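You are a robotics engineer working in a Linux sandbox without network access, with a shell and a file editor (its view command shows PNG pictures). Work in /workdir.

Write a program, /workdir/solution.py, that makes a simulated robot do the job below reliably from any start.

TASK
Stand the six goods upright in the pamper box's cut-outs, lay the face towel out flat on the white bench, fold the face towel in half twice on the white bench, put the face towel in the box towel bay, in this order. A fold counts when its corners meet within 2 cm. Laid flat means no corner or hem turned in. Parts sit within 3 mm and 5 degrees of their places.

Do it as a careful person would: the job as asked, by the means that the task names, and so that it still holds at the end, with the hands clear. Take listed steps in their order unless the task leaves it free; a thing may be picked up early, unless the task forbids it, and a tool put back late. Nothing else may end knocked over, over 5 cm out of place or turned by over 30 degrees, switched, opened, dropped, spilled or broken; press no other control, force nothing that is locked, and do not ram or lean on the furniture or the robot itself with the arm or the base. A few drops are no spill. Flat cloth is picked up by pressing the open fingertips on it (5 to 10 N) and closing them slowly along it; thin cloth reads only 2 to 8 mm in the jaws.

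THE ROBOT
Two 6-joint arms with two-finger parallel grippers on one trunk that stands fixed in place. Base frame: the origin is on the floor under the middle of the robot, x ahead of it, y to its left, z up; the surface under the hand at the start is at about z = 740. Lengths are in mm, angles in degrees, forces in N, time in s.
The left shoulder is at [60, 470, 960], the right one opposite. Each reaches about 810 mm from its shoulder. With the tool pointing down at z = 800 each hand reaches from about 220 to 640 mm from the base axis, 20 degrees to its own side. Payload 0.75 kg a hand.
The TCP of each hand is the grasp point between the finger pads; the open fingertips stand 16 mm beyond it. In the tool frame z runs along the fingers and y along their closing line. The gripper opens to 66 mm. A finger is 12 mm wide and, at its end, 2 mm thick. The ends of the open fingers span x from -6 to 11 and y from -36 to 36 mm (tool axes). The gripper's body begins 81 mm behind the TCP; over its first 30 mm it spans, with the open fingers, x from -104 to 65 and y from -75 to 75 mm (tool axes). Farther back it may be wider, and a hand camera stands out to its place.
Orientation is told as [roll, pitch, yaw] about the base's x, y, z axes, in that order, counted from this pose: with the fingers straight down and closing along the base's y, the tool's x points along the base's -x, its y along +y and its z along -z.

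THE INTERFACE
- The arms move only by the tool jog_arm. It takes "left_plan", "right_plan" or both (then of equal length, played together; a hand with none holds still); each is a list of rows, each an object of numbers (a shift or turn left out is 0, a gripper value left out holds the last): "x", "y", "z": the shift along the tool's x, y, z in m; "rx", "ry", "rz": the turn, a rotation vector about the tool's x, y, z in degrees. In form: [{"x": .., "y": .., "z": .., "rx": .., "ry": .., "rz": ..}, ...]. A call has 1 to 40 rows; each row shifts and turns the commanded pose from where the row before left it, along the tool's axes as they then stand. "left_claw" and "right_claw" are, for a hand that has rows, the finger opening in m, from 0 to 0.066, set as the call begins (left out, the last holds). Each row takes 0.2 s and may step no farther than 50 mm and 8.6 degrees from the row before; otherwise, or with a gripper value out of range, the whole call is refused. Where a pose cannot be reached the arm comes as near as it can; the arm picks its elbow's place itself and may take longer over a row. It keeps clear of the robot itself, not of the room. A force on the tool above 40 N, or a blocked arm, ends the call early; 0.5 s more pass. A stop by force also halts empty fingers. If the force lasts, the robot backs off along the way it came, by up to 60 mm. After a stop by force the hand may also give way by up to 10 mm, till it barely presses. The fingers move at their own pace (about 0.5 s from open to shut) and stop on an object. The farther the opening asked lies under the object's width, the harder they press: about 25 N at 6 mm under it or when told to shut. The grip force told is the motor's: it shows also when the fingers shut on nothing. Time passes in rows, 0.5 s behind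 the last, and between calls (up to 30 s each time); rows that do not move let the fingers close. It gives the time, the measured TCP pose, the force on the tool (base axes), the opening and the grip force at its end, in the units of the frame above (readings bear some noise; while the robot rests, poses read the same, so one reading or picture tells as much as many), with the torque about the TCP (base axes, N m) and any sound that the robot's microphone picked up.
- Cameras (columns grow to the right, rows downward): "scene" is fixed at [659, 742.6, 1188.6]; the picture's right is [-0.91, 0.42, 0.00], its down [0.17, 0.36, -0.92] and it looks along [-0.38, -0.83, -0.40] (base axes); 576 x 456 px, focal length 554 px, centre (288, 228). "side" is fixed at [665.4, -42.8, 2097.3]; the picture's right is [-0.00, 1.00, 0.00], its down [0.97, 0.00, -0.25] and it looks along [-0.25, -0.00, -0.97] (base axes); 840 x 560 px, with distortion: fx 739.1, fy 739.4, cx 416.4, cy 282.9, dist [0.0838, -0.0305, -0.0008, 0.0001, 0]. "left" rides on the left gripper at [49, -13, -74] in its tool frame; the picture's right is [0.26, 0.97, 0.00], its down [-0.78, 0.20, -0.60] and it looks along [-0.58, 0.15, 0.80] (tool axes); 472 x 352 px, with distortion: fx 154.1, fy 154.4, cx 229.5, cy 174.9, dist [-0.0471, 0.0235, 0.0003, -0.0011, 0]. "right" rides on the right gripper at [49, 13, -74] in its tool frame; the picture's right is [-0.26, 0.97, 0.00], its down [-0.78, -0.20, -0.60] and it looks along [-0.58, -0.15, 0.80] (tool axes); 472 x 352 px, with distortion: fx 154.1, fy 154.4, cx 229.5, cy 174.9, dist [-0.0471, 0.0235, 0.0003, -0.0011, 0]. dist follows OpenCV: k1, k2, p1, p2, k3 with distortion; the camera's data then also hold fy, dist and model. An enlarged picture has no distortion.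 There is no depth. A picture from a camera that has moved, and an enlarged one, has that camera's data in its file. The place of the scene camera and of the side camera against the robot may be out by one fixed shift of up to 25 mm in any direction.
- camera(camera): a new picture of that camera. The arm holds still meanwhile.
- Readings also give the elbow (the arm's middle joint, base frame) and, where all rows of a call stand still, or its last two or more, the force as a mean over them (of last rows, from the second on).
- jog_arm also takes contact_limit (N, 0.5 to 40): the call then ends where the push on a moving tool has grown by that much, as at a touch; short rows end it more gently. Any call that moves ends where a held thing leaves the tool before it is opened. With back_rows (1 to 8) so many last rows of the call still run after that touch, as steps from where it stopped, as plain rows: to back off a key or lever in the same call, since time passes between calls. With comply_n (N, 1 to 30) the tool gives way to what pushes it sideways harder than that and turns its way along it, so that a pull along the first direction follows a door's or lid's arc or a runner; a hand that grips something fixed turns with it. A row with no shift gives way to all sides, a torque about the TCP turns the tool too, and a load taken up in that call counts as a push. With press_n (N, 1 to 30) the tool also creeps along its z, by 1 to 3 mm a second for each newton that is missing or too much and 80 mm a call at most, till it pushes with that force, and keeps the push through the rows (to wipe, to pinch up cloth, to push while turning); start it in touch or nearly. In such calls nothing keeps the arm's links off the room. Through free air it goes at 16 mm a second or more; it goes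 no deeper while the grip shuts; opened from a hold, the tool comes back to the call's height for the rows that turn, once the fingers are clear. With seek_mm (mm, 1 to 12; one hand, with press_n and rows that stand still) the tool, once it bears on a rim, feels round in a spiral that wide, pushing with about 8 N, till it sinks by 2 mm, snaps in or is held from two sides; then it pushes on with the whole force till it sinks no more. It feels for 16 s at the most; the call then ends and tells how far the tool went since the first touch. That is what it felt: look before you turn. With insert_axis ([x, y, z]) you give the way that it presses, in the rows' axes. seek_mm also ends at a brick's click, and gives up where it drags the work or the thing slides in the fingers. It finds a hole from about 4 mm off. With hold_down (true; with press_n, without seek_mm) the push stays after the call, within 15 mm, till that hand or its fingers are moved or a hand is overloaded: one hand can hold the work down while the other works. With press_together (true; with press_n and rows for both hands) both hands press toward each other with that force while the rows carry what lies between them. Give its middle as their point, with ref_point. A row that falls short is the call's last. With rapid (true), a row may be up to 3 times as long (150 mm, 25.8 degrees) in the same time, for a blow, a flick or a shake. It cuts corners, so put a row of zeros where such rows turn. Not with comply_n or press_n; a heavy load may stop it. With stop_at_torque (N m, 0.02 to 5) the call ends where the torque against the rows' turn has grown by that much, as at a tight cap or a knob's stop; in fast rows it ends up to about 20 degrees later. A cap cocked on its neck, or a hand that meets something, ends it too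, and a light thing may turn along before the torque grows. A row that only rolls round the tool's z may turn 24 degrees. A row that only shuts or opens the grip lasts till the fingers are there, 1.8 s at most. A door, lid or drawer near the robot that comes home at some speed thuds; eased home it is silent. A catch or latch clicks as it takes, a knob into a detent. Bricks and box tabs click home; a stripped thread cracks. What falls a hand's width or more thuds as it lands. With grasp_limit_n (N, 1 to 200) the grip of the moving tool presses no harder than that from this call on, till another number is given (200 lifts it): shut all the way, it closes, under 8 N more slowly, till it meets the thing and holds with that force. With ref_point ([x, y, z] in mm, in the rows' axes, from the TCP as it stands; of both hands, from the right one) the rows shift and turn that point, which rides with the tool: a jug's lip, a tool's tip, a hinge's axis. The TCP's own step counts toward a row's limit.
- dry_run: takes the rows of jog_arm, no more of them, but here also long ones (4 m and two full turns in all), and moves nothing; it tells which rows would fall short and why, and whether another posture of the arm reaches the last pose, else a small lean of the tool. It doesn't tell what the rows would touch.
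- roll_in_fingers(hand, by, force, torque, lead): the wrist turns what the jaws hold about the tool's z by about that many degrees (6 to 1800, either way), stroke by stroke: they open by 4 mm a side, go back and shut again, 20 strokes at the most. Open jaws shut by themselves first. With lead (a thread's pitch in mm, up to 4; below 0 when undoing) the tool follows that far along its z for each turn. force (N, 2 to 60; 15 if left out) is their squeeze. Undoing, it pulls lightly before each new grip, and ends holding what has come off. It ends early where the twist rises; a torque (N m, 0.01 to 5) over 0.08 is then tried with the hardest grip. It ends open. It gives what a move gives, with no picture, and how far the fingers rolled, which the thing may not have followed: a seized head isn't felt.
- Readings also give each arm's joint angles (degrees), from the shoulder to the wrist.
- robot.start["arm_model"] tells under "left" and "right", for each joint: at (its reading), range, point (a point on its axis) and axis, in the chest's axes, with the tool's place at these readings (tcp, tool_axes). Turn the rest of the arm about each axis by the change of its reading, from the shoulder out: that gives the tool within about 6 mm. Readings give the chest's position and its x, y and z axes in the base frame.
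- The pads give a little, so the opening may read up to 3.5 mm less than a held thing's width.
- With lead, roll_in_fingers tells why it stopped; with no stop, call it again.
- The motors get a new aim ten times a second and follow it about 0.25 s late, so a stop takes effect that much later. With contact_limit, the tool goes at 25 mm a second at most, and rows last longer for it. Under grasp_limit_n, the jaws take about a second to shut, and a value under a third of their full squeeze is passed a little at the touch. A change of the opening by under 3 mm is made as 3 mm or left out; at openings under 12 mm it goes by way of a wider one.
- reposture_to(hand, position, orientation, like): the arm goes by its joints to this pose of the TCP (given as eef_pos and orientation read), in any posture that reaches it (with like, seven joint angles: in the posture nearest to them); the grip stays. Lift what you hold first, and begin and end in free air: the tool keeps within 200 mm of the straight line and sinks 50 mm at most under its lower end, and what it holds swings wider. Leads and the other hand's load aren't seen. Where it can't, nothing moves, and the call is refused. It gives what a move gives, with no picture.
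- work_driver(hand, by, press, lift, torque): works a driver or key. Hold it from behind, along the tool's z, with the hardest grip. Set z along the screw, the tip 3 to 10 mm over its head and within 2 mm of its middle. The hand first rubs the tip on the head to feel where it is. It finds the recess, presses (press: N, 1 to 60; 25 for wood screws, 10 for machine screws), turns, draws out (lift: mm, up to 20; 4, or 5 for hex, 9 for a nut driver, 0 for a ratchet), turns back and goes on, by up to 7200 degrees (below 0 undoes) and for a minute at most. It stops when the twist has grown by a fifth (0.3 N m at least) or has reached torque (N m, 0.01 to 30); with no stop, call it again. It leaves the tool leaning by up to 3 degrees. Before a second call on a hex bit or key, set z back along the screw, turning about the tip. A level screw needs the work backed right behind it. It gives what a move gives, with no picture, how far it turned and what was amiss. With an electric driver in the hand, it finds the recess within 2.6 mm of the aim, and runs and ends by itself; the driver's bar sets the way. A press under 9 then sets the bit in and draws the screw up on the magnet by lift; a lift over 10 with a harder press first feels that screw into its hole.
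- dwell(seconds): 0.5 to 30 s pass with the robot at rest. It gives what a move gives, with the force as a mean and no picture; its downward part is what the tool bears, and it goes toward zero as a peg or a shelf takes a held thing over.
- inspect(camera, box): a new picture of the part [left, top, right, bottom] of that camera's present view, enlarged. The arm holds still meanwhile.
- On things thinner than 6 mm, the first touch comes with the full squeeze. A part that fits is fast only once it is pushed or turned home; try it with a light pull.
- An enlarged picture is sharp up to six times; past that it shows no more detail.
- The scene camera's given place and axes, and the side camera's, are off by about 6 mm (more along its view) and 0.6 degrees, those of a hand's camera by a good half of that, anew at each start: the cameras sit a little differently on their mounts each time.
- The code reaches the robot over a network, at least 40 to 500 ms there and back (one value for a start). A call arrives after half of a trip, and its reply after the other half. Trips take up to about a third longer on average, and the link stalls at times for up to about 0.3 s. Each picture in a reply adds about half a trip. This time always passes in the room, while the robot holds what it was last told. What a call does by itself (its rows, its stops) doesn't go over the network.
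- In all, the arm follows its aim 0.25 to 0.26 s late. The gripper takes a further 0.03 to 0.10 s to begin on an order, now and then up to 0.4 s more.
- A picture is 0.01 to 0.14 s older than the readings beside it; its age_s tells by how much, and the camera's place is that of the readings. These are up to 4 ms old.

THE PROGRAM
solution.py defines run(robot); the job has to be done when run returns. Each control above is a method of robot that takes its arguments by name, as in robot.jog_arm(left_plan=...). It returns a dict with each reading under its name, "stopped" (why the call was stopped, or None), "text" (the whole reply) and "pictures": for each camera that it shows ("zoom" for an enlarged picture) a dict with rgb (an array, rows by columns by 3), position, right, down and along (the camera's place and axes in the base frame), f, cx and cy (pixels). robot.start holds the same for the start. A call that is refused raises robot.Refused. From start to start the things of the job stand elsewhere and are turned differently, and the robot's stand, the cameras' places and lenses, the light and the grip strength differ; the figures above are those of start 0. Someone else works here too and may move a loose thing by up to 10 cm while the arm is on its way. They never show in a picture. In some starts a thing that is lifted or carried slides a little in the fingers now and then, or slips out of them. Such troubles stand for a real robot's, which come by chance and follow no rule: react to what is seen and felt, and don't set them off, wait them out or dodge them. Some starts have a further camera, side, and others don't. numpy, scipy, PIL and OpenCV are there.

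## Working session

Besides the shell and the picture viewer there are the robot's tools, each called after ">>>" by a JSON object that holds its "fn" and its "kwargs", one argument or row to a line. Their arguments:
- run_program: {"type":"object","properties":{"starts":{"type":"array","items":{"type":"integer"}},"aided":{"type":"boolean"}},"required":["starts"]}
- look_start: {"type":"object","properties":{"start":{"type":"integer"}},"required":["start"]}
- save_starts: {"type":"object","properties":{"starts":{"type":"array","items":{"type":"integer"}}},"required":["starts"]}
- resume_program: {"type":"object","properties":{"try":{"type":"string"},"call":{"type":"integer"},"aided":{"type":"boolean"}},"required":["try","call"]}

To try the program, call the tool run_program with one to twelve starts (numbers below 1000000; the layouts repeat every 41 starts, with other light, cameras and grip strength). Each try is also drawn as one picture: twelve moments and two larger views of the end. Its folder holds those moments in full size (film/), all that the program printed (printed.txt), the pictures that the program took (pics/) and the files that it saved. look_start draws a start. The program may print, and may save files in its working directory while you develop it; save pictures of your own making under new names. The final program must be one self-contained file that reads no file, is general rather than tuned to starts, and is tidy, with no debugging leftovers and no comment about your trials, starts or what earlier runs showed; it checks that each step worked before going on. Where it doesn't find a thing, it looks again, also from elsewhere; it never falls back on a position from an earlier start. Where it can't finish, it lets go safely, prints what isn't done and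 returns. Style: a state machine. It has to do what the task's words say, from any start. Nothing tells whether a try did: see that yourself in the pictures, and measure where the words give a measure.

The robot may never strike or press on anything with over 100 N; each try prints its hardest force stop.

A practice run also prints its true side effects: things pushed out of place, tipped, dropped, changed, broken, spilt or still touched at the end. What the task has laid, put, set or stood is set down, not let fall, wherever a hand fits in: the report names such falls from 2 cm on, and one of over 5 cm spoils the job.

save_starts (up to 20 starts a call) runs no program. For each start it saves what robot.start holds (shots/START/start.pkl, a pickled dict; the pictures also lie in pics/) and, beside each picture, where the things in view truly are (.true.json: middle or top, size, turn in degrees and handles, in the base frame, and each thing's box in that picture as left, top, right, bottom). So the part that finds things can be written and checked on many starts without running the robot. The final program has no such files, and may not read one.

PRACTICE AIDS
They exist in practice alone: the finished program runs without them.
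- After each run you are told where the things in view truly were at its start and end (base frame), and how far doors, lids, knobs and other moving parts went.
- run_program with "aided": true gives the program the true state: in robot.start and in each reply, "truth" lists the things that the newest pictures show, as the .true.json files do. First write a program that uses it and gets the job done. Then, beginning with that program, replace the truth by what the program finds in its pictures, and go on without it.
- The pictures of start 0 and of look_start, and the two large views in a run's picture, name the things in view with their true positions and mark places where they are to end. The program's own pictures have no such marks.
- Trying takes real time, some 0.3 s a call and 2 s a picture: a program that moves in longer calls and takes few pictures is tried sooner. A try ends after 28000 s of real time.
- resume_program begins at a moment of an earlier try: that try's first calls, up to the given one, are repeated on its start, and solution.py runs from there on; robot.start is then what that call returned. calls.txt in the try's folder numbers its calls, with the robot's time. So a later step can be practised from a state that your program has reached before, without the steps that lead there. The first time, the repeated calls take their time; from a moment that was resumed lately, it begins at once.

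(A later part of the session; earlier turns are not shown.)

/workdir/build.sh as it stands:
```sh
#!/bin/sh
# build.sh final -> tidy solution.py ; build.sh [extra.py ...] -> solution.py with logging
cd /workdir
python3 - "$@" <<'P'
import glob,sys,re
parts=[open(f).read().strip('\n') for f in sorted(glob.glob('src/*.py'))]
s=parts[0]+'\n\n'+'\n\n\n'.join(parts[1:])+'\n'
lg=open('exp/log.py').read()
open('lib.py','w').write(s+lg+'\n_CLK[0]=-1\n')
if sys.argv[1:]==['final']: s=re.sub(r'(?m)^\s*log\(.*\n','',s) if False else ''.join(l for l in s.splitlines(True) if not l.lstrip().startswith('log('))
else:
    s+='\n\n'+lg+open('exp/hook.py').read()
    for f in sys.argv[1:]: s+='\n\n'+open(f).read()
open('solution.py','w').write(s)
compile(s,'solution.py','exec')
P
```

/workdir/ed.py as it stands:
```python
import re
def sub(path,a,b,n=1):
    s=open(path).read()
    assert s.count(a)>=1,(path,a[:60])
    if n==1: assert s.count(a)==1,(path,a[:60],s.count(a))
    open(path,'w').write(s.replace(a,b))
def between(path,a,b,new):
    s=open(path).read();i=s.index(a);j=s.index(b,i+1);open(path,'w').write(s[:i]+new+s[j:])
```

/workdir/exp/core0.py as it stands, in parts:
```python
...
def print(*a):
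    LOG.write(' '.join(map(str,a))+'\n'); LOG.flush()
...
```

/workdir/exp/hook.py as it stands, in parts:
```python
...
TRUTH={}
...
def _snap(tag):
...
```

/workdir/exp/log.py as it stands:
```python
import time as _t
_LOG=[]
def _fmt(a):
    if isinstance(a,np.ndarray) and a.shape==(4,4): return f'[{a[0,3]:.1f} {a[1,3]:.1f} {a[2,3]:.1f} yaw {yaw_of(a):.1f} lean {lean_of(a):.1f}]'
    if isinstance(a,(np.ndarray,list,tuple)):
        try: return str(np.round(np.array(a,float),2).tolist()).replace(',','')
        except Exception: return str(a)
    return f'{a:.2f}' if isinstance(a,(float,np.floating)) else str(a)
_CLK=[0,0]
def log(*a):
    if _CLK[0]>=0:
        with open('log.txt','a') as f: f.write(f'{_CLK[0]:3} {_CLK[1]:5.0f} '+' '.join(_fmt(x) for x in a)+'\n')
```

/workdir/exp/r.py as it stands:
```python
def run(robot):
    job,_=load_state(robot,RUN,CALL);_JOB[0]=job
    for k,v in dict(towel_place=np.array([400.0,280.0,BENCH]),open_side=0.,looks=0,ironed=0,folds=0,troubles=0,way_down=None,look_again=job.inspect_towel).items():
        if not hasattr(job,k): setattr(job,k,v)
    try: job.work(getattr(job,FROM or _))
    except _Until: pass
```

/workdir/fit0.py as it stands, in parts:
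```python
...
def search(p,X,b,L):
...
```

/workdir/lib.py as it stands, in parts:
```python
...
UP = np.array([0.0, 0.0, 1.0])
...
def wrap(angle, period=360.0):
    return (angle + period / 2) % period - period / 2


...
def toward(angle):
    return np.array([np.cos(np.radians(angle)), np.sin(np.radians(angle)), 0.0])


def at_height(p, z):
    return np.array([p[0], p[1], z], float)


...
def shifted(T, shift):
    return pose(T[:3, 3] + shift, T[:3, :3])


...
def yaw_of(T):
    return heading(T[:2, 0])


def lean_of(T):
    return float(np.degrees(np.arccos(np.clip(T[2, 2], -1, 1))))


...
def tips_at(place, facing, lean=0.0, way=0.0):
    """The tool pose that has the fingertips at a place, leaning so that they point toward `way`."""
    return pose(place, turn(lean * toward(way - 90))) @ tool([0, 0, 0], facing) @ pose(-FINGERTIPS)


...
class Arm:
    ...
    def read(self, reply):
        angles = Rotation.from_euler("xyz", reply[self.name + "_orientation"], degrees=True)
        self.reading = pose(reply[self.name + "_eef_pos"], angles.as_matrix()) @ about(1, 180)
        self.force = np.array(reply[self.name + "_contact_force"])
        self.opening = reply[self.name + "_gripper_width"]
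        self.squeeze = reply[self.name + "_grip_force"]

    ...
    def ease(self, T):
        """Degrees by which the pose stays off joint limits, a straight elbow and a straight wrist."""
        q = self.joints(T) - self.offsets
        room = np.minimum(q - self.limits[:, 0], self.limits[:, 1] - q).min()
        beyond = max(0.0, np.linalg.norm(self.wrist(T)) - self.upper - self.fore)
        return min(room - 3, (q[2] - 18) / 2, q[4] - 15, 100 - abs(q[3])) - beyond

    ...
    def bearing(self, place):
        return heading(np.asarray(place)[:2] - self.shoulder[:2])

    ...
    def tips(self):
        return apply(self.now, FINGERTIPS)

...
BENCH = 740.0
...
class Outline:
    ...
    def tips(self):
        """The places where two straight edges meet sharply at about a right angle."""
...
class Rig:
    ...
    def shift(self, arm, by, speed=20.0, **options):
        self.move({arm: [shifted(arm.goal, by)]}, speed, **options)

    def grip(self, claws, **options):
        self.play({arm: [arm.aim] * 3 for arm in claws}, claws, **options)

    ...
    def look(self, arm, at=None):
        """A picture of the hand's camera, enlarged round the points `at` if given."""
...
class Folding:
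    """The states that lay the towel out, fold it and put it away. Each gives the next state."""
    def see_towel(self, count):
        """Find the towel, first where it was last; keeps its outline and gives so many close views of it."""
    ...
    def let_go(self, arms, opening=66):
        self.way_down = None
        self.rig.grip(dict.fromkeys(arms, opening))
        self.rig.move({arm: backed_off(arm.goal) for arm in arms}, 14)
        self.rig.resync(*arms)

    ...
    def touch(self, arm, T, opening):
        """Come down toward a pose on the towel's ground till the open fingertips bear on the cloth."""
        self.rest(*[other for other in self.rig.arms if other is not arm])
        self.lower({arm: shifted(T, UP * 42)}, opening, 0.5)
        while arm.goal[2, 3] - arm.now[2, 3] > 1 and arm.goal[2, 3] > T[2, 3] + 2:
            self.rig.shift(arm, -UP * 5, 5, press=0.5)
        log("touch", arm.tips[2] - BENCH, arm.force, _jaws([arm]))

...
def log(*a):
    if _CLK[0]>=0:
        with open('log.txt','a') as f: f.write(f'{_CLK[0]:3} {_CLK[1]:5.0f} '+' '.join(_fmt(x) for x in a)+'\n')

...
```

>>> {"fn": "run_program", "kwargs": {
  "starts": [39,40,13,30,0,24,33,38,18,34,1,21],
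  "aided": true
}}

```text
start 39: the program ran to its end; ended at 1785 s after 722 calls; force stops 0; side effects: none; picture: runs/089_start39/film.png
truly, at the start (base frame, mm): pamper box middle [554.0, -98.0, 760.0], turned 83.0 degrees; lip balm middle [618.0, -311.0, 773.0], turned -136.0 degrees; guest soap middle [483.0, -365.0, 764.0], turned 110.0 degrees; salts tube middle [361.0, -360.0, 784.0], turned -119.0 degrees; butter tin middle [264.0, -201.0, 761.0], turned 85.0 degrees; bath oil bottle middle [569.0, -252.0, 781.0], turned 165.0 degrees; beeswax candle middle [351.0, -463.0, 764.0], turned -180.0 degrees; face towel middle [384.0, 252.0, 761.0], its own corners [[446.0, 299.0, 758.0], [410.0, 221.0, 742.0], [459.0, 223.0, 745.0], [260.0, 324.0, 743.0]], 23% lying open; white bench top [540.0, 10.0, 740.0], turned -90.0 degrees; box towel bay top [618.0, -105.0, 744.0], turned 83.0 degrees
truly, at the end (base frame, mm): pamper box middle [390.0, -406.0, 760.0], turned 81.0 degrees; lip balm middle [316.0, -462.0, 787.0], turned -122.0 degrees; guest soap middle [326.0, -398.0, 778.0], turned -98.0 degrees; salts tube middle [335.0, -333.0, 798.0], turned -23.0 degrees; butter tin middle [255.0, -448.0, 775.0], turned 70.0 degrees; bath oil bottle middle [265.0, -387.0, 795.0], turned -99.0 degrees; beeswax candle middle [274.0, -327.0, 778.0], turned 81.0 degrees; face towel middle [439.0, 56.0, 756.0], its own corners [[445.0, -55.0, 744.0], [385.0, 92.0, 760.0], [356.0, 156.0, 743.0], [493.0, 93.0, 743.0]], 34% lying open; white bench top [540.0, 10.0, 740.0], turned -90.0 degrees; box towel bay top [454.0, -416.0, 744.0], turned 81.0 degrees

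start 40: the program ran to its end; ended at 1274 s after 535 calls; force stops 0; side effects: none; picture: runs/089_start40/film.png
truly, at the start (base frame, mm): pamper box middle [614.0, -152.0, 760.0], turned -106.0 degrees; lip balm middle [589.0, -428.0, 773.0], turned 171.0 degrees; guest soap middle [368.0, -472.0, 764.0], turned 68.0 degrees; salts tube middle [693.0, -332.0, 784.0], turned 92.0 degrees; butter tin middle [352.0, -215.0, 761.0], turned 108.0 degrees; bath oil bottle middle [437.0, -372.0, 781.0], turned -107.0 degrees; beeswax candle middle [587.0, -349.0, 764.0], turned 172.0 degrees; face towel middle [464.0, 266.0, 763.0], its own corners [[539.0, 334.0, 771.0], [483.0, 227.0, 743.0], [541.0, 251.0, 743.0], [375.0, 354.0, 743.0]], 24% lying open; white bench top [640.0, 10.0, 740.0], turned -90.0 degrees; box towel bay top [551.0, -134.0, 744.0], turned -106.0 degrees
truly, at the end (base frame, mm): pamper box middle [618.0, -159.0, 760.0], turned -108.0 degrees; lip balm middle [700.0, -116.0, 787.0], turned -155.0 degrees; guest soap middle [681.0, -177.0, 778.0], turned 72.0 degrees; salts tube middle [660.0, -241.0, 798.0], turned 157.0 degrees; butter tin middle [758.0, -140.0, 775.0], turned 22.0 degrees; bath oil bottle middle [738.0, -199.0, 795.0], turned -18.0 degrees; beeswax candle middle [721.0, -256.0, 778.0], turned -167.0 degrees; face towel middle [458.0, 28.0, 753.0], its own corners [[481.0, 64.0, 751.0], [390.0, 67.0, 743.0], [633.0, 5.0, 748.0], [449.0, -120.0, 743.0]], 39% lying open; white bench top [640.0, 10.0, 740.0], turned -90.0 degrees; box towel bay top [556.0, -139.0, 744.0], turned -108.0 degrees
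Stopped because the towel is out of reach. Not done: the towel is not folded twice; the towel is not in the bay.

start 13: the program ran to its end; ended at 1607 s after 706 calls; force stops 0; side effects: none; picture: runs/089_start13/film.png
truly, at the start (base frame, mm): pamper box middle [531.0, 68.0, 760.0], turned 85.0 degrees; lip balm middle [506.0, -162.0, 773.0], turned 18.0 degrees; guest soap middle [274.0, -308.0, 764.0], turned -120.0 degrees; salts tube middle [539.0, -88.0, 784.0], turned 143.0 degrees; butter tin middle [316.0, -111.0, 761.0], turned -117.0 degrees; bath oil bottle middle [363.0, -351.0, 781.0], turned 132.0 degrees; beeswax candle middle [416.0, -214.0, 764.0], turned -9.0 degrees; face towel middle [411.0, 322.0, 761.0], its own corners [[479.0, 340.0, 766.0], [436.0, 266.0, 743.0], [495.0, 301.0, 743.0], [310.0, 424.0, 743.0]], 26% lying open; white bench top [540.0, 110.0, 740.0], turned -90.0 degrees; box towel bay top [596.0, 62.0, 744.0], turned 85.0 degrees
truly, at the end (base frame, mm): pamper box middle [378.0, -415.0, 760.0], turned 84.0 degrees; lip balm middle [306.0, -473.0, 787.0], turned 27.0 degrees; guest soap middle [314.0, -410.0, 778.0], turned -96.0 degrees; salts tube middle [321.0, -343.0, 798.0], turned -155.0 degrees; butter tin middle [245.0, -460.0, 775.0], turned -126.0 degrees; bath oil bottle middle [252.0, -400.0, 795.0], turned 173.0 degrees; beeswax candle middle [260.0, -340.0, 778.0], turned -37.0 degrees; face towel middle [426.0, 21.0, 743.0], its own corners [[563.0, -139.0, 743.0], [580.0, 159.0, 749.0], [287.0, 179.0, 745.0], [268.0, -109.0, 745.0]], 99% lying open; white bench top [540.0, 110.0, 740.0], turned -90.0 degrees; box towel bay top [443.0, -422.0, 744.0], turned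 84.0 degrees

start 30: the program ran to its end; ended at 1691 s after 691 calls; force stops 0; side effects: none; picture: runs/089_start30/film.png
truly, at the start (base frame, mm): pamper box middle [431.0, -36.0, 760.0], turned -76.0 degrees; lip balm middle [579.0, -225.0, 773.0], turned -24.0 degrees; guest soap middle [405.0, -421.0, 764.0], turned -131.0 degrees; salts tube middle [233.0, -245.0, 784.0], turned -106.0 degrees; butter tin middle [253.0, -417.0, 761.0], turned 167.0 degrees; bath oil bottle middle [449.0, -277.0, 781.0], turned 141.0 degrees; beeswax candle middle [487.0, -368.0, 764.0], turned -77.0 degrees; face towel middle [452.0, 207.0, 761.0], its own corners [[522.0, 201.0, 766.0], [452.0, 169.0, 742.0], [483.0, 130.0, 746.0], [405.0, 337.0, 743.0]], 22% lying open; white bench top [540.0, 60.0, 740.0], turned -90.0 degrees; box towel bay top [368.0, -52.0, 744.0], turned -76.0 degrees
truly, at the end (base frame, mm): pamper box middle [459.0, -405.0, 760.0], turned -74.0 degrees; lip balm middle [503.0, -324.0, 787.0], turned 6.0 degrees; guest soap middle [522.0, -385.0, 778.0], turned -74.0 degrees; salts tube middle [540.0, -449.0, 798.0], turned -112.0 degrees; butter tin middle [565.0, -311.0, 775.0], turned 108.0 degrees; bath oil bottle middle [582.0, -369.0, 795.0], turned 106.0 degrees; beeswax candle middle [599.0, -427.0, 778.0], turned -74.0 degrees; face towel middle [457.0, 2.0, 743.0], its own corners [[600.0, 156.0, 746.0], [611.0, -138.0, 744.0], [324.0, -153.0, 743.0], [304.0, 142.0, 743.0]], 99% lying open; white bench top [540.0, 60.0, 740.0], turned -90.0 degrees; box towel bay top [397.0, -423.0, 744.0], turned -74.0 degrees

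start 0: the program ran to its end; ended at 1687 s after 707 calls; force stops 0; side effects: none; picture: runs/089_start0/film.png
truly, at the start (base frame, mm): pamper box middle [485.0, -47.0, 760.0], turned -107.0 degrees; lip balm middle [310.0, -234.0, 773.0], turned -150.0 degrees; guest soap middle [629.0, -286.0, 764.0], turned -65.0 degrees; salts tube middle [389.0, -354.0, 784.0], turned 130.0 degrees; butter tin middle [278.0, -389.0, 761.0], turned 138.0 degrees; bath oil bottle middle [565.0, -235.0, 781.0], turned -40.0 degrees; beeswax candle middle [472.0, -354.0, 764.0], turned -112.0 degrees; face towel middle [387.0, 321.0, 762.0], its own corners [[456.0, 363.0, 767.0], [410.0, 280.0, 742.0], [455.0, 287.0, 743.0], [296.0, 423.0, 743.0]], 23% lying open; white bench top [540.0, 60.0, 740.0], turned -90.0 degrees; box towel bay top [423.0, -28.0, 744.0], turned -107.0 degrees
truly, at the end (base frame, mm): pamper box middle [498.0, -407.0, 760.0], turned -105.0 degrees; lip balm middle [578.0, -361.0, 787.0], turned -150.0 degrees; guest soap middle [560.0, -423.0, 778.0], turned 75.0 degrees; salts tube middle [543.0, -487.0, 798.0], turned 168.0 degrees; butter tin middle [636.0, -382.0, 775.0], turned -118.0 degrees; bath oil bottle middle [620.0, -441.0, 795.0], turned -15.0 degrees; beeswax candle middle [604.0, -499.0, 778.0], turned -106.0 degrees; face towel middle [429.0, 22.0, 743.0], its own corners [[566.0, 175.0, 743.0], [579.0, -123.0, 743.0], [282.0, -124.0, 746.0], [279.0, 166.0, 744.0]], 98% lying open; white bench top [540.0, 60.0, 740.0], turned -90.0 degrees; box towel bay top [435.0, -390.0, 744.0], turned -105.0 degrees

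start 24: the program ran to its end; ended at 1552 s after 692 calls; force stops 0; side effects: none; picture: runs/089_start24/film.png
truly, at the start (base frame, mm): pamper box middle [402.0, 0.0, 760.0], turned -93.0 degrees; lip balm middle [689.0, -335.0, 773.0], turned 136.0 degrees; guest soap middle [333.0, -383.0, 764.0], turned 141.0 degrees; salts tube middle [531.0, -277.0, 784.0], turned -136.0 degrees; butter tin middle [426.0, -271.0, 761.0], turned 11.0 degrees; bath oil bottle middle [247.0, -323.0, 781.0], turned 121.0 degrees; beeswax candle middle [585.0, -216.0, 764.0], turned -175.0 degrees; face towel middle [453.0, 229.0, 763.0], its own corners [[526.0, 258.0, 760.0], [472.0, 184.0, 743.0], [526.0, 206.0, 743.0], [354.0, 321.0, 743.0]], 23% lying open; white bench top [540.0, 60.0, 740.0], turned -90.0 degrees; box towel bay top [337.0, 4.0, 744.0], turned -93.0 degrees
truly, at the end (base frame, mm): pamper box middle [525.0, -403.0, 760.0], turned -89.0 degrees; lip balm middle [589.0, -336.0, 787.0], turned -172.0 degrees; guest soap middle [590.0, -400.0, 778.0], turned -88.0 degrees; salts tube middle [591.0, -467.0, 798.0], turned -112.0 degrees; butter tin middle [651.0, -340.0, 775.0], turned -34.0 degrees; bath oil bottle middle [652.0, -402.0, 795.0], turned -179.0 degrees; beeswax candle middle [653.0, -461.0, 778.0], turned -148.0 degrees; face towel middle [452.0, 18.0, 743.0], its own corners [[590.0, 171.0, 743.0], [612.0, -117.0, 743.0], [324.0, -138.0, 744.0], [294.0, 158.0, 743.0]], 98% lying open; white bench top [540.0, 60.0, 740.0], turned -90.0 degrees; box towel bay top [460.0, -404.0, 744.0], turned -89.0 degrees

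start 33: the program ran to its end; ended at 1522 s after 517 calls; force stops 0; side effects: none; picture: runs/089_start33/film.png
truly, at the start (base frame, mm): pamper box middle [414.0, -201.0, 760.0], turned 88.0 degrees; lip balm middle [346.0, -411.0, 773.0], turned -168.0 degrees; guest soap middle [271.0, -394.0, 764.0], turned -149.0 degrees; salts tube middle [395.0, -379.0, 784.0], turned 178.0 degrees; butter tin middle [713.0, -382.0, 761.0], turned 112.0 degrees; bath oil bottle middle [506.0, -496.0, 781.0], turned -51.0 degrees; beeswax candle middle [255.0, -496.0, 764.0], turned -158.0 degrees; face towel middle [417.0, 146.0, 765.0], its own corners [[491.0, 180.0, 764.0], [441.0, 106.0, 743.0], [488.0, 131.0, 743.0], [327.0, 227.0, 743.0]], 22% lying open; white bench top [540.0, -90.0, 740.0], turned -90.0 degrees; box towel bay top [479.0, -203.0, 744.0], turned 88.0 degrees
truly, at the end (base frame, mm): pamper box middle [372.0, -410.0, 760.0], turned 87.0 degrees; lip balm middle [304.0, -473.0, 787.0], turned -132.0 degrees; guest soap middle [307.0, -408.0, 778.0], turned -93.0 degrees; salts tube middle [310.0, -342.0, 798.0], turned -147.0 degrees; butter tin middle [243.0, -464.0, 775.0], turned -122.0 degrees; bath oil bottle middle [246.0, -402.0, 795.0], turned -2.0 degrees; beeswax candle middle [249.0, -342.0, 778.0], turned -93.0 degrees; face towel middle [430.0, 27.0, 743.0], its own corners [[287.0, -125.0, 747.0], [582.0, -117.0, 743.0], [569.0, 181.0, 745.0], [274.0, 163.0, 744.0]], 99% lying open; white bench top [540.0, -90.0, 740.0], turned -90.0 degrees; box towel bay top [437.0, -413.0, 744.0], turned 87.0 degrees

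start 38: the program ran to its end; ended at 1712 s after 723 calls; force stops 0; side effects: none; picture: runs/089_start38/film.png
truly, at the start (base frame, mm): pamper box middle [497.0, -56.0, 760.0], turned 103.0 degrees; lip balm middle [566.0, -229.0, 773.0], turned -106.0 degrees; guest soap middle [357.0, -271.0, 764.0], turned 48.0 degrees; salts tube middle [426.0, -395.0, 784.0], turned 129.0 degrees; butter tin middle [340.0, -372.0, 761.0], turned -75.0 degrees; bath oil bottle middle [552.0, -340.0, 781.0], turned 88.0 degrees; beeswax candle middle [439.0, -246.0, 764.0], turned -141.0 degrees; face towel middle [406.0, 281.0, 762.0], its own corners [[476.0, 299.0, 762.0], [422.0, 229.0, 743.0], [486.0, 263.0, 743.0], [301.0, 377.0, 743.0]], 25% lying open; white bench top [540.0, 10.0, 740.0], turned -90.0 degrees; box towel bay top [561.0, -41.0, 744.0], turned 103.0 degrees
truly, at the end (base frame, mm): pamper box middle [383.0, -405.0, 760.0], turned 101.0 degrees; lip balm middle [331.0, -482.0, 787.0], turned -87.0 degrees; guest soap middle [320.0, -419.0, 778.0], turned 101.0 degrees; salts tube middle [307.0, -353.0, 798.0], turned 163.0 degrees; butter tin middle [270.0, -489.0, 775.0], turned -40.0 degrees; bath oil bottle middle [257.0, -429.0, 795.0], turned -169.0 degrees; beeswax candle middle [247.0, -369.0, 778.0], turned -139.0 degrees; face towel middle [392.0, 37.0, 754.0], its own corners [[417.0, 165.0, 747.0], [447.0, 129.0, 743.0], [479.0, -159.0, 745.0], [412.0, 85.0, 755.0]], 36% lying open; white bench top [540.0, 10.0, 740.0], turned -90.0 degrees; box towel bay top [447.0, -393.0, 744.0], turned 101.0 degrees

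start 18: the program ran to its end; ended at 1712 s after 747 calls; force stops 0; side effects: none; picture: runs/089_start18/film.png
truly, at the start (base frame, mm): pamper box middle [506.0, 17.0, 760.0], turned -113.0 degrees; lip balm middle [420.0, -172.0, 773.0], turned 111.0 degrees; guest soap middle [256.0, -270.0, 764.0], turned 0.0 degrees; salts tube middle [646.0, -210.0, 784.0], turned -23.0 degrees; butter tin middle [512.0, -351.0, 761.0], turned -19.0 degrees; bath oil bottle middle [264.0, -63.0, 781.0], turned 12.0 degrees; beeswax candle middle [384.0, -259.0, 764.0], turned -17.0 degrees; face towel middle [434.0, 374.0, 763.0], its own corners [[502.0, 365.0, 760.0], [426.0, 333.0, 743.0], [487.0, 335.0, 743.0], [396.0, 513.0, 744.0]], 22% lying open; white bench top [540.0, 110.0, 740.0], turned -90.0 degrees; box towel bay top [446.0, 42.0, 744.0], turned -113.0 degrees
truly, at the end (base frame, mm): pamper box middle [496.0, -405.0, 760.0], turned -111.0 degrees; lip balm middle [580.0, -367.0, 787.0], turned 68.0 degrees; guest soap middle [558.0, -426.0, 778.0], turned 70.0 degrees; salts tube middle [533.0, -489.0, 798.0], turned 23.0 degrees; butter tin middle [636.0, -393.0, 775.0], turned -46.0 degrees; bath oil bottle middle [614.0, -451.0, 795.0], turned -21.0 degrees; beeswax candle middle [592.0, -507.0, 778.0], turned 9.0 degrees; face towel middle [401.0, -28.0, 752.0], its own corners [[432.0, 63.0, 746.0], [558.0, -153.0, 743.0], [430.0, -91.0, 743.0], [268.0, 108.0, 745.0]], 46% lying open; white bench top [540.0, 110.0, 740.0], turned -90.0 degrees; box towel bay top [435.0, -381.0, 744.0], turned -111.0 degrees

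start 34: the program ran to its end; ended at 1699 s after 629 calls; force stops 0; side effects: none; picture: runs/089_start34/film.png
truly, at the start (base frame, mm): pamper box middle [477.0, 4.0, 760.0], turned -93.0 degrees; lip balm middle [560.0, -298.0, 773.0], turned -56.0 degrees; guest soap middle [308.0, -333.0, 764.0], turned 173.0 degrees; salts tube middle [311.0, -423.0, 784.0], turned 51.0 degrees; butter tin middle [235.0, -242.0, 761.0], turned -33.0 degrees; bath oil bottle middle [598.0, -193.0, 781.0], turned 139.0 degrees; beeswax candle middle [346.0, -225.0, 764.0], turned 162.0 degrees; face towel middle [387.0, 320.0, 763.0], its own corners [[450.0, 361.0, 758.0], [406.0, 287.0, 742.0], [458.0, 287.0, 756.0], [270.0, 404.0, 743.0]], 23% lying open; white bench top [490.0, 60.0, 740.0], turned -90.0 degrees; box towel bay top [412.0, 7.0, 744.0], turned -93.0 degrees
truly, at the end (base frame, mm): pamper box middle [525.0, -404.0, 760.0], turned -91.0 degrees; lip balm middle [591.0, -340.0, 787.0], turned -11.0 degrees; guest soap middle [590.0, -403.0, 778.0], turned -91.0 degrees; salts tube middle [588.0, -471.0, 798.0], turned 73.0 degrees; butter tin middle [652.0, -346.0, 775.0], turned -124.0 degrees; bath oil bottle middle [651.0, -407.0, 795.0], turned 179.0 degrees; beeswax candle middle [650.0, -468.0, 778.0], turned 149.0 degrees; face towel middle [449.0, 11.0, 743.0], its own corners [[588.0, -146.0, 747.0], [605.0, 148.0, 745.0], [309.0, 168.0, 743.0], [299.0, -129.0, 749.0]], 100% lying open; white bench top [490.0, 60.0, 740.0], turned -90.0 degrees; box towel bay top [460.0, -403.0, 744.0], turned -91.0 degrees

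start 1: the program ran to its end; ended at 1586 s after 678 calls; force stops 0; side effects: none; picture: runs/089_start1/film.png
truly, at the start (base frame, mm): pamper box middle [496.0, -34.0, 760.0], turned 88.0 degrees; lip balm middle [482.0, -333.0, 773.0], turned -92.0 degrees; guest soap middle [297.0, -451.0, 764.0], turned 34.0 degrees; salts tube middle [363.0, -457.0, 784.0], turned 22.0 degrees; butter tin middle [429.0, -216.0, 761.0], turned -10.0 degrees; bath oil bottle middle [427.0, -366.0, 781.0], turned 134.0 degrees; beeswax candle middle [350.0, -384.0, 764.0], turned -1.0 degrees; face towel middle [343.0, 310.0, 763.0], its own corners [[419.0, 335.0, 749.0], [354.0, 270.0, 742.0], [416.0, 281.0, 743.0], [269.0, 413.0, 743.0]], 22% lying open; white bench top [490.0, 60.0, 740.0], turned -90.0 degrees; box towel bay top [561.0, -36.0, 744.0], turned 88.0 degrees
truly, at the end (base frame, mm): pamper box middle [375.0, -411.0, 760.0], turned 86.0 degrees; lip balm middle [305.0, -472.0, 787.0], turned -65.0 degrees; guest soap middle [309.0, -408.0, 778.0], turned 86.0 degrees; salts tube middle [314.0, -342.0, 798.0], turned -6.0 degrees; butter tin middle [244.0, -463.0, 775.0], turned 11.0 degrees; bath oil bottle middle [248.0, -402.0, 795.0], turned 176.0 degrees; beeswax candle middle [253.0, -341.0, 778.0], turned -34.0 degrees; face towel middle [453.0, 7.0, 743.0], its own corners [[596.0, 161.0, 747.0], [303.0, 145.0, 743.0], [320.0, -154.0, 743.0], [610.0, -123.0, 744.0]], 98% lying open; white bench top [490.0, 60.0, 740.0], turned -90.0 degrees; box towel bay top [440.0, -415.0, 744.0], turned 86.0 degrees

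start 21: the program ran to its end; ended at 1728 s after 673 calls; force stops 0; side effects: none; picture: runs/089_start21/film.png
truly, at the start (base frame, mm): pamper box middle [500.0, -5.0, 760.0], turned 100.0 degrees; lip balm middle [345.0, -205.0, 773.0], turned -42.0 degrees; guest soap middle [281.0, -222.0, 764.0], turned -27.0 degrees; salts tube middle [432.0, -273.0, 784.0], turned 164.0 degrees; butter tin middle [384.0, -390.0, 761.0], turned 107.0 degrees; bath oil bottle middle [589.0, -288.0, 781.0], turned 126.0 degrees; beeswax candle middle [492.0, -223.0, 764.0], turned -99.0 degrees; face towel middle [422.0, 358.0, 761.0], its own corners [[489.0, 374.0, 766.0], [431.0, 312.0, 742.0], [503.0, 314.0, 743.0], [337.0, 467.0, 743.0]], 25% lying open; white bench top [540.0, 110.0, 740.0], turned -90.0 degrees; box towel bay top [564.0, 7.0, 744.0], turned 100.0 degrees
truly, at the end (base frame, mm): pamper box middle [379.0, -410.0, 760.0], turned 97.0 degrees; lip balm middle [323.0, -484.0, 787.0], turned -27.0 degrees; guest soap middle [315.0, -420.0, 778.0], turned 98.0 degrees; salts tube middle [307.0, -354.0, 798.0], turned 134.0 degrees; butter tin middle [261.0, -487.0, 775.0], turned 145.0 degrees; bath oil bottle middle [253.0, -425.0, 795.0], turned -174.0 degrees; beeswax candle middle [246.0, -365.0, 778.0], turned -83.0 degrees; face towel middle [397.0, -5.0, 748.0], its own corners [[434.0, 67.0, 743.0], [424.0, 189.0, 748.0], [447.0, -48.0, 743.0], [324.0, -186.0, 743.0]], 62% lying open; white bench top [540.0, 110.0, 740.0], turned -90.0 degrees; box towel bay top [444.0, -401.0, 744.0], turned 97.0 degrees
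```

```bash
cd /workdir && cat > chain.py <<'E'
import sys,glob,re,numpy as np,ast
def corners(l):
    m=re.search(r'T (\[\[.*\]\])',l);return np.array(ast.literal_eval(m[1].replace(' ',',')),float)
for d in sorted(sum([glob.glob(f'runs/{a}*') for a in sys.argv[1:]],[])):
    L=open(d+'/log.txt').read().splitlines();out=[];st=''
    for l in L:
        w=l.split()
        if w[2]=='==': st=w[3]
        if w[2]=='tips' and '| T' in l: C=corners(l)
        if w[2]=='pair':
            P=np.array([list(map(float,t.split())) for t in re.findall(r'\[([^\[\]]*)\]',l)[:2]]);m=re.findall(r'\[([^\[\]]*)\]',l)[2].split()
            D=np.linalg.norm(P[:,None,:2]-C[:,:2],axis=2);k=D.argmin(1);n=(D.min(1)<16).sum()
            kind=('D' if (k[0]-k[1])%2==0 else 'A') if n==2 else str(n)
            kind+='j' if '1.0' in m else 'h' if '0.4' in m else ''
            out.append(f'{kind}@{w[0]}' if w[-1]=='None' else f'd{abs(float(w[-1])):.0f}')
        if w[2]=='pinched' and st=='spread': out.append('<'+','.join(re.findall(r'\[(-?[\d.]+) ',l[:l.index('|')]))+'>')
        if w[2]=='unfold': out.append('U'+w[3][:-1])
        if w[2]=='laid': out.append('('+re.search(r'open (\S+)',l)[1]+')')
        if w[2]=='TROUBLE' and out: out.append('!!'+w[0]+'['+' '.join(w[3:])[:50]+']')
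        if w[2]=='FLAT' or w[2]=='==' and st=='fold' and out[-1][0]!='F': out.append('FLAT\n   ')
    print(d[5:].replace('_start','s'),L[-1].split()[1],' '.join(out).replace(' <','<').replace(' (','('))
E
python3 - 089 < chain.py
```

```text
089s0 1687 d0 d0 A@244<5.1,3.8> !!251[stopped in row 4(left hand): the held thing left ] d61 0@293<6.5,4.1> !!300[stopped in row 5(left hand): the held thing left ] U5.7(0.44) 0j@349<6.8,2.7>(0.76) d0 Aj@404<3.5,4.1> !!411[stopped in row 4(left hand): the held thing left ] U6.2 !!443[stopped in row 4(left hand): the held thing left ] d0 d38 0j@511<4.6,3.5>(0.81) d32 Aj@567<0.0,3.2><4.1> !!579[stopped in row 4(right hand): the held thing left] U7.0(0.47) D@625<4.6,3.8> !!632[stopped in row 4(left hand): the held thing left ] d133 Aj@678<4.3,5.7>(0.98) FLAT
   
089s1 1585 d14 A@204<6.8,4.9>(0.85) d57 Aj@261<4.9,0.0><4.0>(0.99) FLAT
    U5.7 !!309[stopped in row 15(right hand): the held thing lef] Aj@327<0.0,4.9><2.7>(0.99) FLAT
    U2.3 !!376[stopped in row 4(left hand): the held thing left ] FLAT
    U4.2 !!407[stopped in row 4(right hand): the held thing left] FLAT
    U5.5(0.36) 1@453<0.0,4.2><3.8>(0.62) Aj@493<4.8,0.0><4.2> !!505[stopped in row 4(left hand): the held thing left ] U5.1(0.56) d5 1@582<0.0,5.1><6.7>(0.72) d0 Aj@644<3.8,0.0><4.2>(0.98) FLAT
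   
089s13 1607 d22 d9 A@251<4.3,4.7> !!258[stopped in row 4(left hand): the held thing left ] !!259[stopped in row 13(right hand): the held thing lef] 1@277<0.0,8.1><4.0>(0.74) d0 Aj@345<5.0,4.3> !!352[stopped in row 4(right hand): the held thing left] d29 1@396<2.8,5.0> !!403[stopped in row 4(left hand): the held thing left ] U2.5(0.38) 1h@451<5.0,0.0><2.8> !!463[stopped in row 4(right hand): the held thing left] d41 Aj@506<0.0,4.7><3.7>(0.91) d0 FLAT
    U4.0 !!582[stopped in row 4(right hand): the held thing left] FLAT
    U6.8(0.36) 1@634<3.4,4.7>(0.52) Aj@671<5.0,0.0><2.8>(0.99) FLAT
   
089s18 1694 d0 1h@227<4.7,8.3>(0.61) d46 Aj@286<5.6,3.7> !!293[stopped in row 4(left hand): the held thing left ] d3 1@334<0.0,4.7><4.8> !!355[stopped in row 21(right hand): the held thing lef] !!357[a pose is out of reach] U4.1(0.46) 1j@403<2.8,4.7>(0.78) d0 Aj@459<5.5,4.8> !!467[stopped in row 11(left hand): the held thing left] U0.4 U1.2 !!511[the fingers have no hold of the towel] U0.0 U0.0 !!549[the fingers have no hold of the towel] U6.2 !!577[stopped in row 4(left hand): the held thing left ] 1@596<0.0,4.8><4.0> !!609[stopped in row 4(right hand): the held thing left] d44 d0 A@675<4.7,4.6> !!682[stopped in row 4(right hand): the held thing left] U4.2 !!716[stopped in row 4(right hand): the held thing left] A@734<2.5,4.8> !!741[stopped in row 4(right hand): the held thing left]
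089s21 1725 d13 d3 A@230<4.6,3.1> !!238[stopped in row 7(left hand): the held thing left ] D@256<3.4,4.4> !!263[stopped in row 4(left hand): the held thing left ] d35 D@304<5.2,3.7> !!311[stopped in row 4(left hand): the held thing left ] D@328<4.6,4.6> !!335[stopped in row 4(left hand): the held thing left ] !!336[stopped in row 7(right hand): the held thing left] U4.8(0.62) d24 1h@408<5.2,6.5> !!415[stopped in row 4(right hand): the held thing left] D@432<4.4,5.3>(0.52) U4.9 !!485[stopped in row 31(left hand): the held thing left] d34 1@526<0.0,4.9><4.1>(0.67) Aj@571<6.1,3.6> !!578[stopped in row 4(right hand): the held thing left] U3.6 !!610[stopped in row 15(left hand): the held thing left] U6.0(0.6) d0
089s24 1552 d0 1@214<4.8,6.1>(0.71) d22 Aj@270<0.0,5.4><2.7>(1.0) FLAT
    U4.1(0.56) 0h@333<5.8,8.5> !!341[stopped in row 11(right hand): the held thing lef] d15 1@384<5.4,6.1>(0.58) U3.7(0.48) 0j@450<3.7,0.0><4.4>(0.8) d0 Aj@509<5.4,0.3><4.1>(0.99) FLAT
    U5.4 !!558[stopped in row 4(left hand): the held thing left ] FLAT
    U8.8(0.56) 1@604<4.8,6.1> !!611[stopped in row 4(left hand): the held thing left ] 0h@629<4.4,7.8>(0.8) Aj@658<5.1,0.0><4.4>(0.98) FLAT
   
089s30 1690 d0 d0 A@232<4.8,5.1> !!240[stopped in row 8(left hand): the held thing left ] d39 1@283<7.7,5.1>(0.67) d0 Aj@344<5.1,0.6><4.2>(1.0) FLAT
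    U4.8(0.57) Aj@408<4.8,0.6><4.2>(0.93) FLAT
    U4.2(0.51) D@472<4.8,4.2>(0.55) d12 1j@536<2.9,0.0><2.6>(1.0) FLAT
    U5.4(0.56) 0j@602<7.0,3.2>(0.74) d15 Aj@656<5.1,1.0><3.8>(0.99) FLAT
   
089s33 1521 1@196<9.4,3.7>(0.82) d0 Aj@253<4.1,4.1> !!260[stopped in row 4(right hand): the held thing left] d12 0@306<4.4,6.3> !!313[stopped in row 4(left hand): the held thing left ] U5.3(0.37) 0h@368<3.9,8.7> !!383[stopped in row 2(right hand): the held thing left] d0 0h@425<4.8,0.0><7.7>(0.42) U3.7(0.49) Aj@489<7.7,4.9>(0.99) FLAT
   
089s34 1698 d5 1@227<6.4,6.2>(0.83) d0 Aj@286<3.7,0.0><3.9>(1.0) FLAT
    U0.0 U0.0 !!342[the fingers have no hold of the towel] FLAT
    U5.3(0.32) 1@388<4.4,3.7> !!395[stopped in row 5(right hand): the held thing left] !!396[stopped in row 6(left hand): the held thing left ] 1@412<4.8,6.7> !!419[stopped in row 4(left hand): the held thing left ] U5.1(0.41) 1j@474<4.1,7.4>(0.43) d0 d17 Aj@559<4.1,0.0><3.5>(0.74) Aj@593<0.0,3.9><2.8>(1.0) FLAT
   
089s38 1710 d0 d24 1@267<5.6,5.2>(1.0) FLAT
    U4.9(0.42) 1j@325<2.8,3.8>(0.47) A@358<0.7,4.5><4.2>(0.98) FLAT
    U3.8(0.37) 0h@425<6.6,4.2> !!432[stopped in row 4(right hand): the held thing left] d5 D@472<4.5,4.9>(0.83) Aj@509<4.5,1.8><3.5> !!521[stopped in row 4(left hand): the held thing left ] U3.5(0.36) 0@568<8.0,4.2>(0.46) 1@602<3.8,4.2> !!609[stopped in row 4(right hand): the held thing left] U4.9(0.53) d0 1h@680<5.2,3.8> !!695[stopped in row 3(right hand): the held thing left] d38
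089s39 1785 d9 A@222<5.1,7.8> !!230[stopped in row 4(left hand): the held thing left ] d26 1@270<7.2,4.4>(0.46) Aj@298<0.0,4.2><7.0>(0.77) d0 Aj@358<4.6,2.7> !!365[stopped in row 4(right hand): the held thing left] U5.1(0.44) d0 1j@436<2.1,4.8><2.7> !!456[stopped in row 1(right hand): the held thing left] Aj@473<3.0,1.1><3.6>(0.99) FLAT
    U4.2(0.61) 1h@537<0.0,0.0><6.1,3.8> !!552[stopped in row 25(left hand): the held thing left] d43 0j@592<4.8,4.9>(0.56) U3.8 !!635[stopped in row 4(right hand): the held thing left] A@653<4.2,4.2> !!660[stopped in row 4(right hand): the held thing left] 1@678<4.9,5.1> !!685[stopped in row 4(left hand): the held thing left ] U7.2(0.34)
089s40 1271 d12 1@225<4.4,3.5> !!233[stopped in row 13(right hand): the held thing lef] 0h@251<5.4,7.2> !!258[stopped in row 4(left hand): the held thing left ] d35 d110 d82 !!325[the towel is out of reach] d83 !!341[the towel is out of reach] d82 !!357[the towel is out of reach] d81 !!373[the towel is out of reach] d83 !!389[the towel is out of reach] d82 !!405[the towel is out of reach] d82 !!421[the towel is out of reach] d81 !!437[the towel is out of reach] d81 !!453[the towel is out of reach] d81 !!469[the towel is out of reach] d83 !!485[the towel is out of reach] d82 !!501[the towel is out of reach] d81 !!517[the towel is out of reach]
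```

```bash
cd /workdir && cat > exp/th.py <<'E'
def thin(self):
    rig=self.rig;n=0
    for opening,inside,slow in TESTS:
        if n%4==0:
            self.views=self.see_towel(2);P=self.outline.points
        k=n%2;n+=1
        arm=rig.left if k else rig.right
        t=np.array(TRUTH['towel']['own_corners']);t=t[(t[:,1]>20)==bool(k)];c=t[np.argmax(t[:,2])]
        inward=-135 if k else 135
        spot=at_height(c,BENCH+3)+inside*toward(inward)
        Ts=[tips_at(spot,inward+t,lean,arm.bearing(spot)) for lean in (0,10,20) for t in (180,0)]
        T=[T for T in Ts if min(arm.ease(T),arm.ease(shifted(T,UP*90)))>1][0]
        try:
            self.touch(arm,T,opening);z=arm.tips[2]-BENCH;f=arm.force[2]
            if slow:
                for share in (.7,.4): rig.grip({arm:opening*share})
            rig.grip({arm:0});j=arm.opening
            rig.shift(arm,UP*75,18);rig.look(arm)
            t=np.array(TRUTH['towel']['own_corners']);near=t[np.argsort(np.linalg.norm(t[:,:2]-spot[:2],axis=1))[:2]]
            log('THIN',arm.name,opening,inside,slow,'z',z,'f',f,'jaw',j,arm.opening,'corners',np.sort(near[:,2]-740))
            rig.shift(arm,-UP*62,10);self.let_go([arm],50)
        except Trouble as e:
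            log('THIN',arm.name,opening,inside,slow,'jaw',j,str(e)[:20]);self.let_go([arm],50)
    log(_snap('fold1'))
Folding.thin=thin
E
cat > exp/p.py <<'E'
RUN,CALL,FROM,UNTIL='086_start35',303,'thin',None
TESTS=[(o,i,s) for s in (0,1) for o,i in ((34,26),(40,28),(46,31),(40,45),(52,36)) for k in (0,1)]
E
./build.sh exp/r.py exp/th.py exp/p.py; grep -A3 -m1 'pair.* 82\.\|pair.*-82\.' runs/089_start40/log.txt | cut -c1-200;  grep -B2 -m1 'TROUBLE the towel is out' runs/089_start40/log.txt | cut -c1-400
```

```text
341   726 pair [390.45 -120.63 740.0] [633.31 6.26 740.0] [1.0 0.84] -0.94 [6.16 -20.24 0.0] -82.59
341   726 TROUBLE the towel is out of reach
341   726 == recover 
345   731 == inspect_towel 
325   680 tips [633.07 0.14 165.79 0.82] [380.96 -122.44 38.25 0.2] [339.21 82.8 11.12 0.18] [349.71 102.21 -59.24 0.09] [380.05 -45.7 10.96 0.08] | T [[481 64 751] [390 67 743] [632 1 746] [396 -125 750]] open 0.46 top 776.0
325   680 pair [399.88 -116.92 740.0] [633.07 0.14 740.0] [0.4 0.82] -1.91 [5.64 -14.46 0.0] -81.66
325   680 TROUBLE the towel is out of reach
```

>>> {"fn": "resume_program", "kwargs": {
  "try": "086_start35",
  "call": 303,
  "aided": true
}}

```text
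start 35: the program crashed; ended at 741 s after 89 calls; force stops 0; side effects: none; picture: runs/090_start35/film.png
truly, at the start (base frame, mm): pamper box middle [564.0, -75.0, 760.0], turned 72.0 degrees; lip balm middle [530.0, -328.0, 773.0], turned -149.0 degrees; guest soap middle [311.0, -383.0, 764.0], turned -104.0 degrees; salts tube middle [620.0, -315.0, 784.0], turned 20.0 degrees; butter tin middle [251.0, -259.0, 761.0], turned -65.0 degrees; bath oil bottle middle [301.0, -454.0, 781.0], turned 140.0 degrees; beeswax candle middle [386.0, -380.0, 764.0], turned -92.0 degrees; face towel middle [411.0, 222.0, 761.0], its own corners [[479.0, 240.0, 766.0], [436.0, 166.0, 743.0], [495.0, 201.0, 743.0], [310.0, 324.0, 743.0]], 26% lying open; white bench top [540.0, 10.0, 740.0], turned -90.0 degrees; box towel bay top [626.0, -95.0, 744.0], turned 72.0 degrees
truly, at the end (base frame, mm): pamper box middle [436.0, -406.0, 760.0], turned 70.0 degrees; lip balm middle [352.0, -446.0, 787.0], turned -131.0 degrees; guest soap middle [374.0, -386.0, 778.0], turned 70.0 degrees; salts tube middle [397.0, -324.0, 798.0], turned 45.0 degrees; butter tin middle [296.0, -421.0, 775.0], turned -92.0 degrees; bath oil bottle middle [316.0, -362.0, 795.0], turned -20.0 degrees; beeswax candle middle [338.0, -306.0, 778.0], turned -171.0 degrees; face towel middle [500.0, 48.0, 748.0], its own corners [[581.0, 162.0, 762.0], [588.0, -64.0, 748.0], [584.0, -97.0, 744.0], [569.0, 191.0, 745.0]], 49% lying open; white bench top [540.0, 10.0, 740.0], turned -90.0 degrees; box towel bay top [497.0, -428.0, 744.0], turned 70.0 degrees
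Traceback (most recent call last):
  File "solution.py", line 2348, in run
    try: job.work(getattr(job,FROM or _))
         ~~~~~~~~^^^^^^^^^^^^^^^^^^^^^^^^
  File "solution.py", line 2153, in work
    state = state() if self.steps != 300 else self.give_up("the steps go round in circles")
            ~~~~~^^
  File "solution.py", line 2363, in thin
    T=[T for T in Ts if min(arm.ease(T),arm.ease(shifted(T,UP*90)))>1][0]
      ~~~~~~~~~~~~~~~~~~~~~~~~~~~~~~~~~~~~~~~~~~~~~~~~~~~~~~~~~~~~~~~~^^^
IndexError: list index out of range
```

```bash
cd /workdir && grep -h 'THIN\|TROUBLE' $(ls -d runs/090*)/log.txt | cut -c1-150
```

```text
325   618 THIN right 34 26 0 jaw 0.00 stopped in row 4 (ri
343   648 THIN left 34 26 0 z 4.81 f 10.60 jaw 7.20 6.50 corners [3.0 91.0]
361   676 THIN right 40 28 0 z 12.04 f 10.60 jaw 0.00 0.00 corners [5.0 10.0]
380   709 THIN left 40 28 0 z 2.89 f 7.70 jaw 4.60 3.80 corners [5.0 116.0]
```

```bash
cd /workdir && python3 - <<'E'
from ed import sub
sub('exp/th.py',"Ts=[tips_at(spot,inward+t,lean,arm.bearing(spot)) for lean in (0,10,20) for t in (180,0)]","Ts=[tips_at(spot,inward+t+a,lean,inward+t+a) for a in (0,30,-30,60,-60,90) for lean in (0,10,-10,20,-20,30) for t in (180,0)]")
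sub('exp/th.py',"'z',z,","'lean',180-lean_of(T),wrap(yaw_of(T)-inward,180),'z',z,")
E
./build.sh exp/r.py exp/th.py exp/p.py
```

```text
(no output)
```

>>> {"fn": "resume_program", "kwargs": {
  "try": "086_start35",
  "call": 303,
  "aided": true
}}

```text
start 35: the program crashed; ended at 1007 s after 230 calls; force stops 0; side effects: none; picture: runs/091_start35/film.png
truly, at the start (base frame, mm): pamper box middle [564.0, -75.0, 760.0], turned 72.0 degrees; lip balm middle [530.0, -328.0, 773.0], turned -149.0 degrees; guest soap middle [311.0, -383.0, 764.0], turned -104.0 degrees; salts tube middle [620.0, -315.0, 784.0], turned 20.0 degrees; butter tin middle [251.0, -259.0, 761.0], turned -65.0 degrees; bath oil bottle middle [301.0, -454.0, 781.0], turned 140.0 degrees; beeswax candle middle [386.0, -380.0, 764.0], turned -92.0 degrees; face towel middle [411.0, 222.0, 761.0], its own corners [[479.0, 240.0, 766.0], [436.0, 166.0, 743.0], [495.0, 201.0, 743.0], [310.0, 324.0, 743.0]], 26% lying open; white bench top [540.0, 10.0, 740.0], turned -90.0 degrees; box towel bay top [626.0, -95.0, 744.0], turned 72.0 degrees
truly, at the end (base frame, mm): pamper box middle [436.0, -406.0, 760.0], turned 70.0 degrees; lip balm middle [352.0, -446.0, 787.0], turned -131.0 degrees; guest soap middle [374.0, -386.0, 778.0], turned 70.0 degrees; salts tube middle [397.0, -324.0, 798.0], turned 45.0 degrees; butter tin middle [296.0, -421.0, 775.0], turned -92.0 degrees; bath oil bottle middle [316.0, -362.0, 795.0], turned -20.0 degrees; beeswax candle middle [338.0, -306.0, 778.0], turned -171.0 degrees; face towel middle [580.0, -2.0, 748.0], its own corners [[664.0, 130.0, 770.0], [638.0, -128.0, 749.0], [646.0, -142.0, 743.0], [644.0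, 149.0, 743.0]], 50% lying open; white bench top [540.0, 10.0, 740.0], turned -90.0 degrees; box towel bay top [497.0, -428.0, 744.0], turned 70.0 degrees
Traceback (most recent call last):
  File "solution.py", line 2348, in run
    try: job.work(getattr(job,FROM or _))
         ~~~~~~~~^^^^^^^^^^^^^^^^^^^^^^^^
  File "solution.py", line 2153, in work
    state = state() if self.steps != 300 else self.give_up("the steps go round in circles")
            ~~~~~^^
  File "solution.py", line 2363, in thin
    T=[T for T in Ts if min(arm.ease(T),arm.ease(shifted(T,UP*90)))>1][0]
      ~~~~~~~~~~~~~~~~~~~~~~~~~~~~~~~~~~~~~~~~~~~~~~~~~~~~~~~~~~~~~~~~^^^
IndexError: list index out of range
```

```bash
cd /workdir && grep -h 'THIN\|TROUBLE' $(ls -d runs/091*)/log.txt | cut -c1-150
```

```text
326   625 THIN right 34 26 0 lean 10.00 30.00 z 6.25 f 9.20 jaw 6.50 2.30 corners [5.0 64.0]
345   657 THIN left 34 26 0 lean 0.00 0.00 z 4.99 f 10.30 jaw 4.60 4.20 corners [5.0 90.0]
364   688 THIN right 40 28 0 lean 20.00 30.00 z 7.13 f 9.50 jaw 4.60 4.20 corners [5.0 74.0]
383   720 THIN left 40 28 0 lean 0.00 0.00 z 4.79 f 9.20 jaw 4.20 4.20 corners [5.0 94.0]
409   779 THIN right 46 31 0 lean 30.00 30.00 z 9.78 f 6.80 jaw 6.80 6.80 corners [69.0 84.0]
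428   813 THIN left 46 31 0 lean 10.00 -30.00 z 5.00 f 9.10 jaw 4.90 4.60 corners [65.0 108.0]
447   848 THIN right 40 45 0 lean 30.00 60.00 z 8.36 f 9.90 jaw 4.20 4.20 corners [4.0 80.0]
466   879 THIN left 40 45 0 lean 20.00 -30.00 z 6.94 f 9.50 jaw 4.90 4.20 corners [3.0 80.0]
491   932 THIN right 52 36 0 lean 30.00 60.00 z 7.23 f 8.90 jaw 8.00 8.00 corners [59.0 76.0]
509   962 THIN left 52 36 0 lean 30.00 60.00 z 9.22 f 4.90 jaw 4.60 4.60 corners [3.0 108.0]
529  1000 THIN right 34 26 1 lean 30.00 60.00 z 9.44 f 6.80 jaw 4.60 4.60 corners [3.0 68.0]
```

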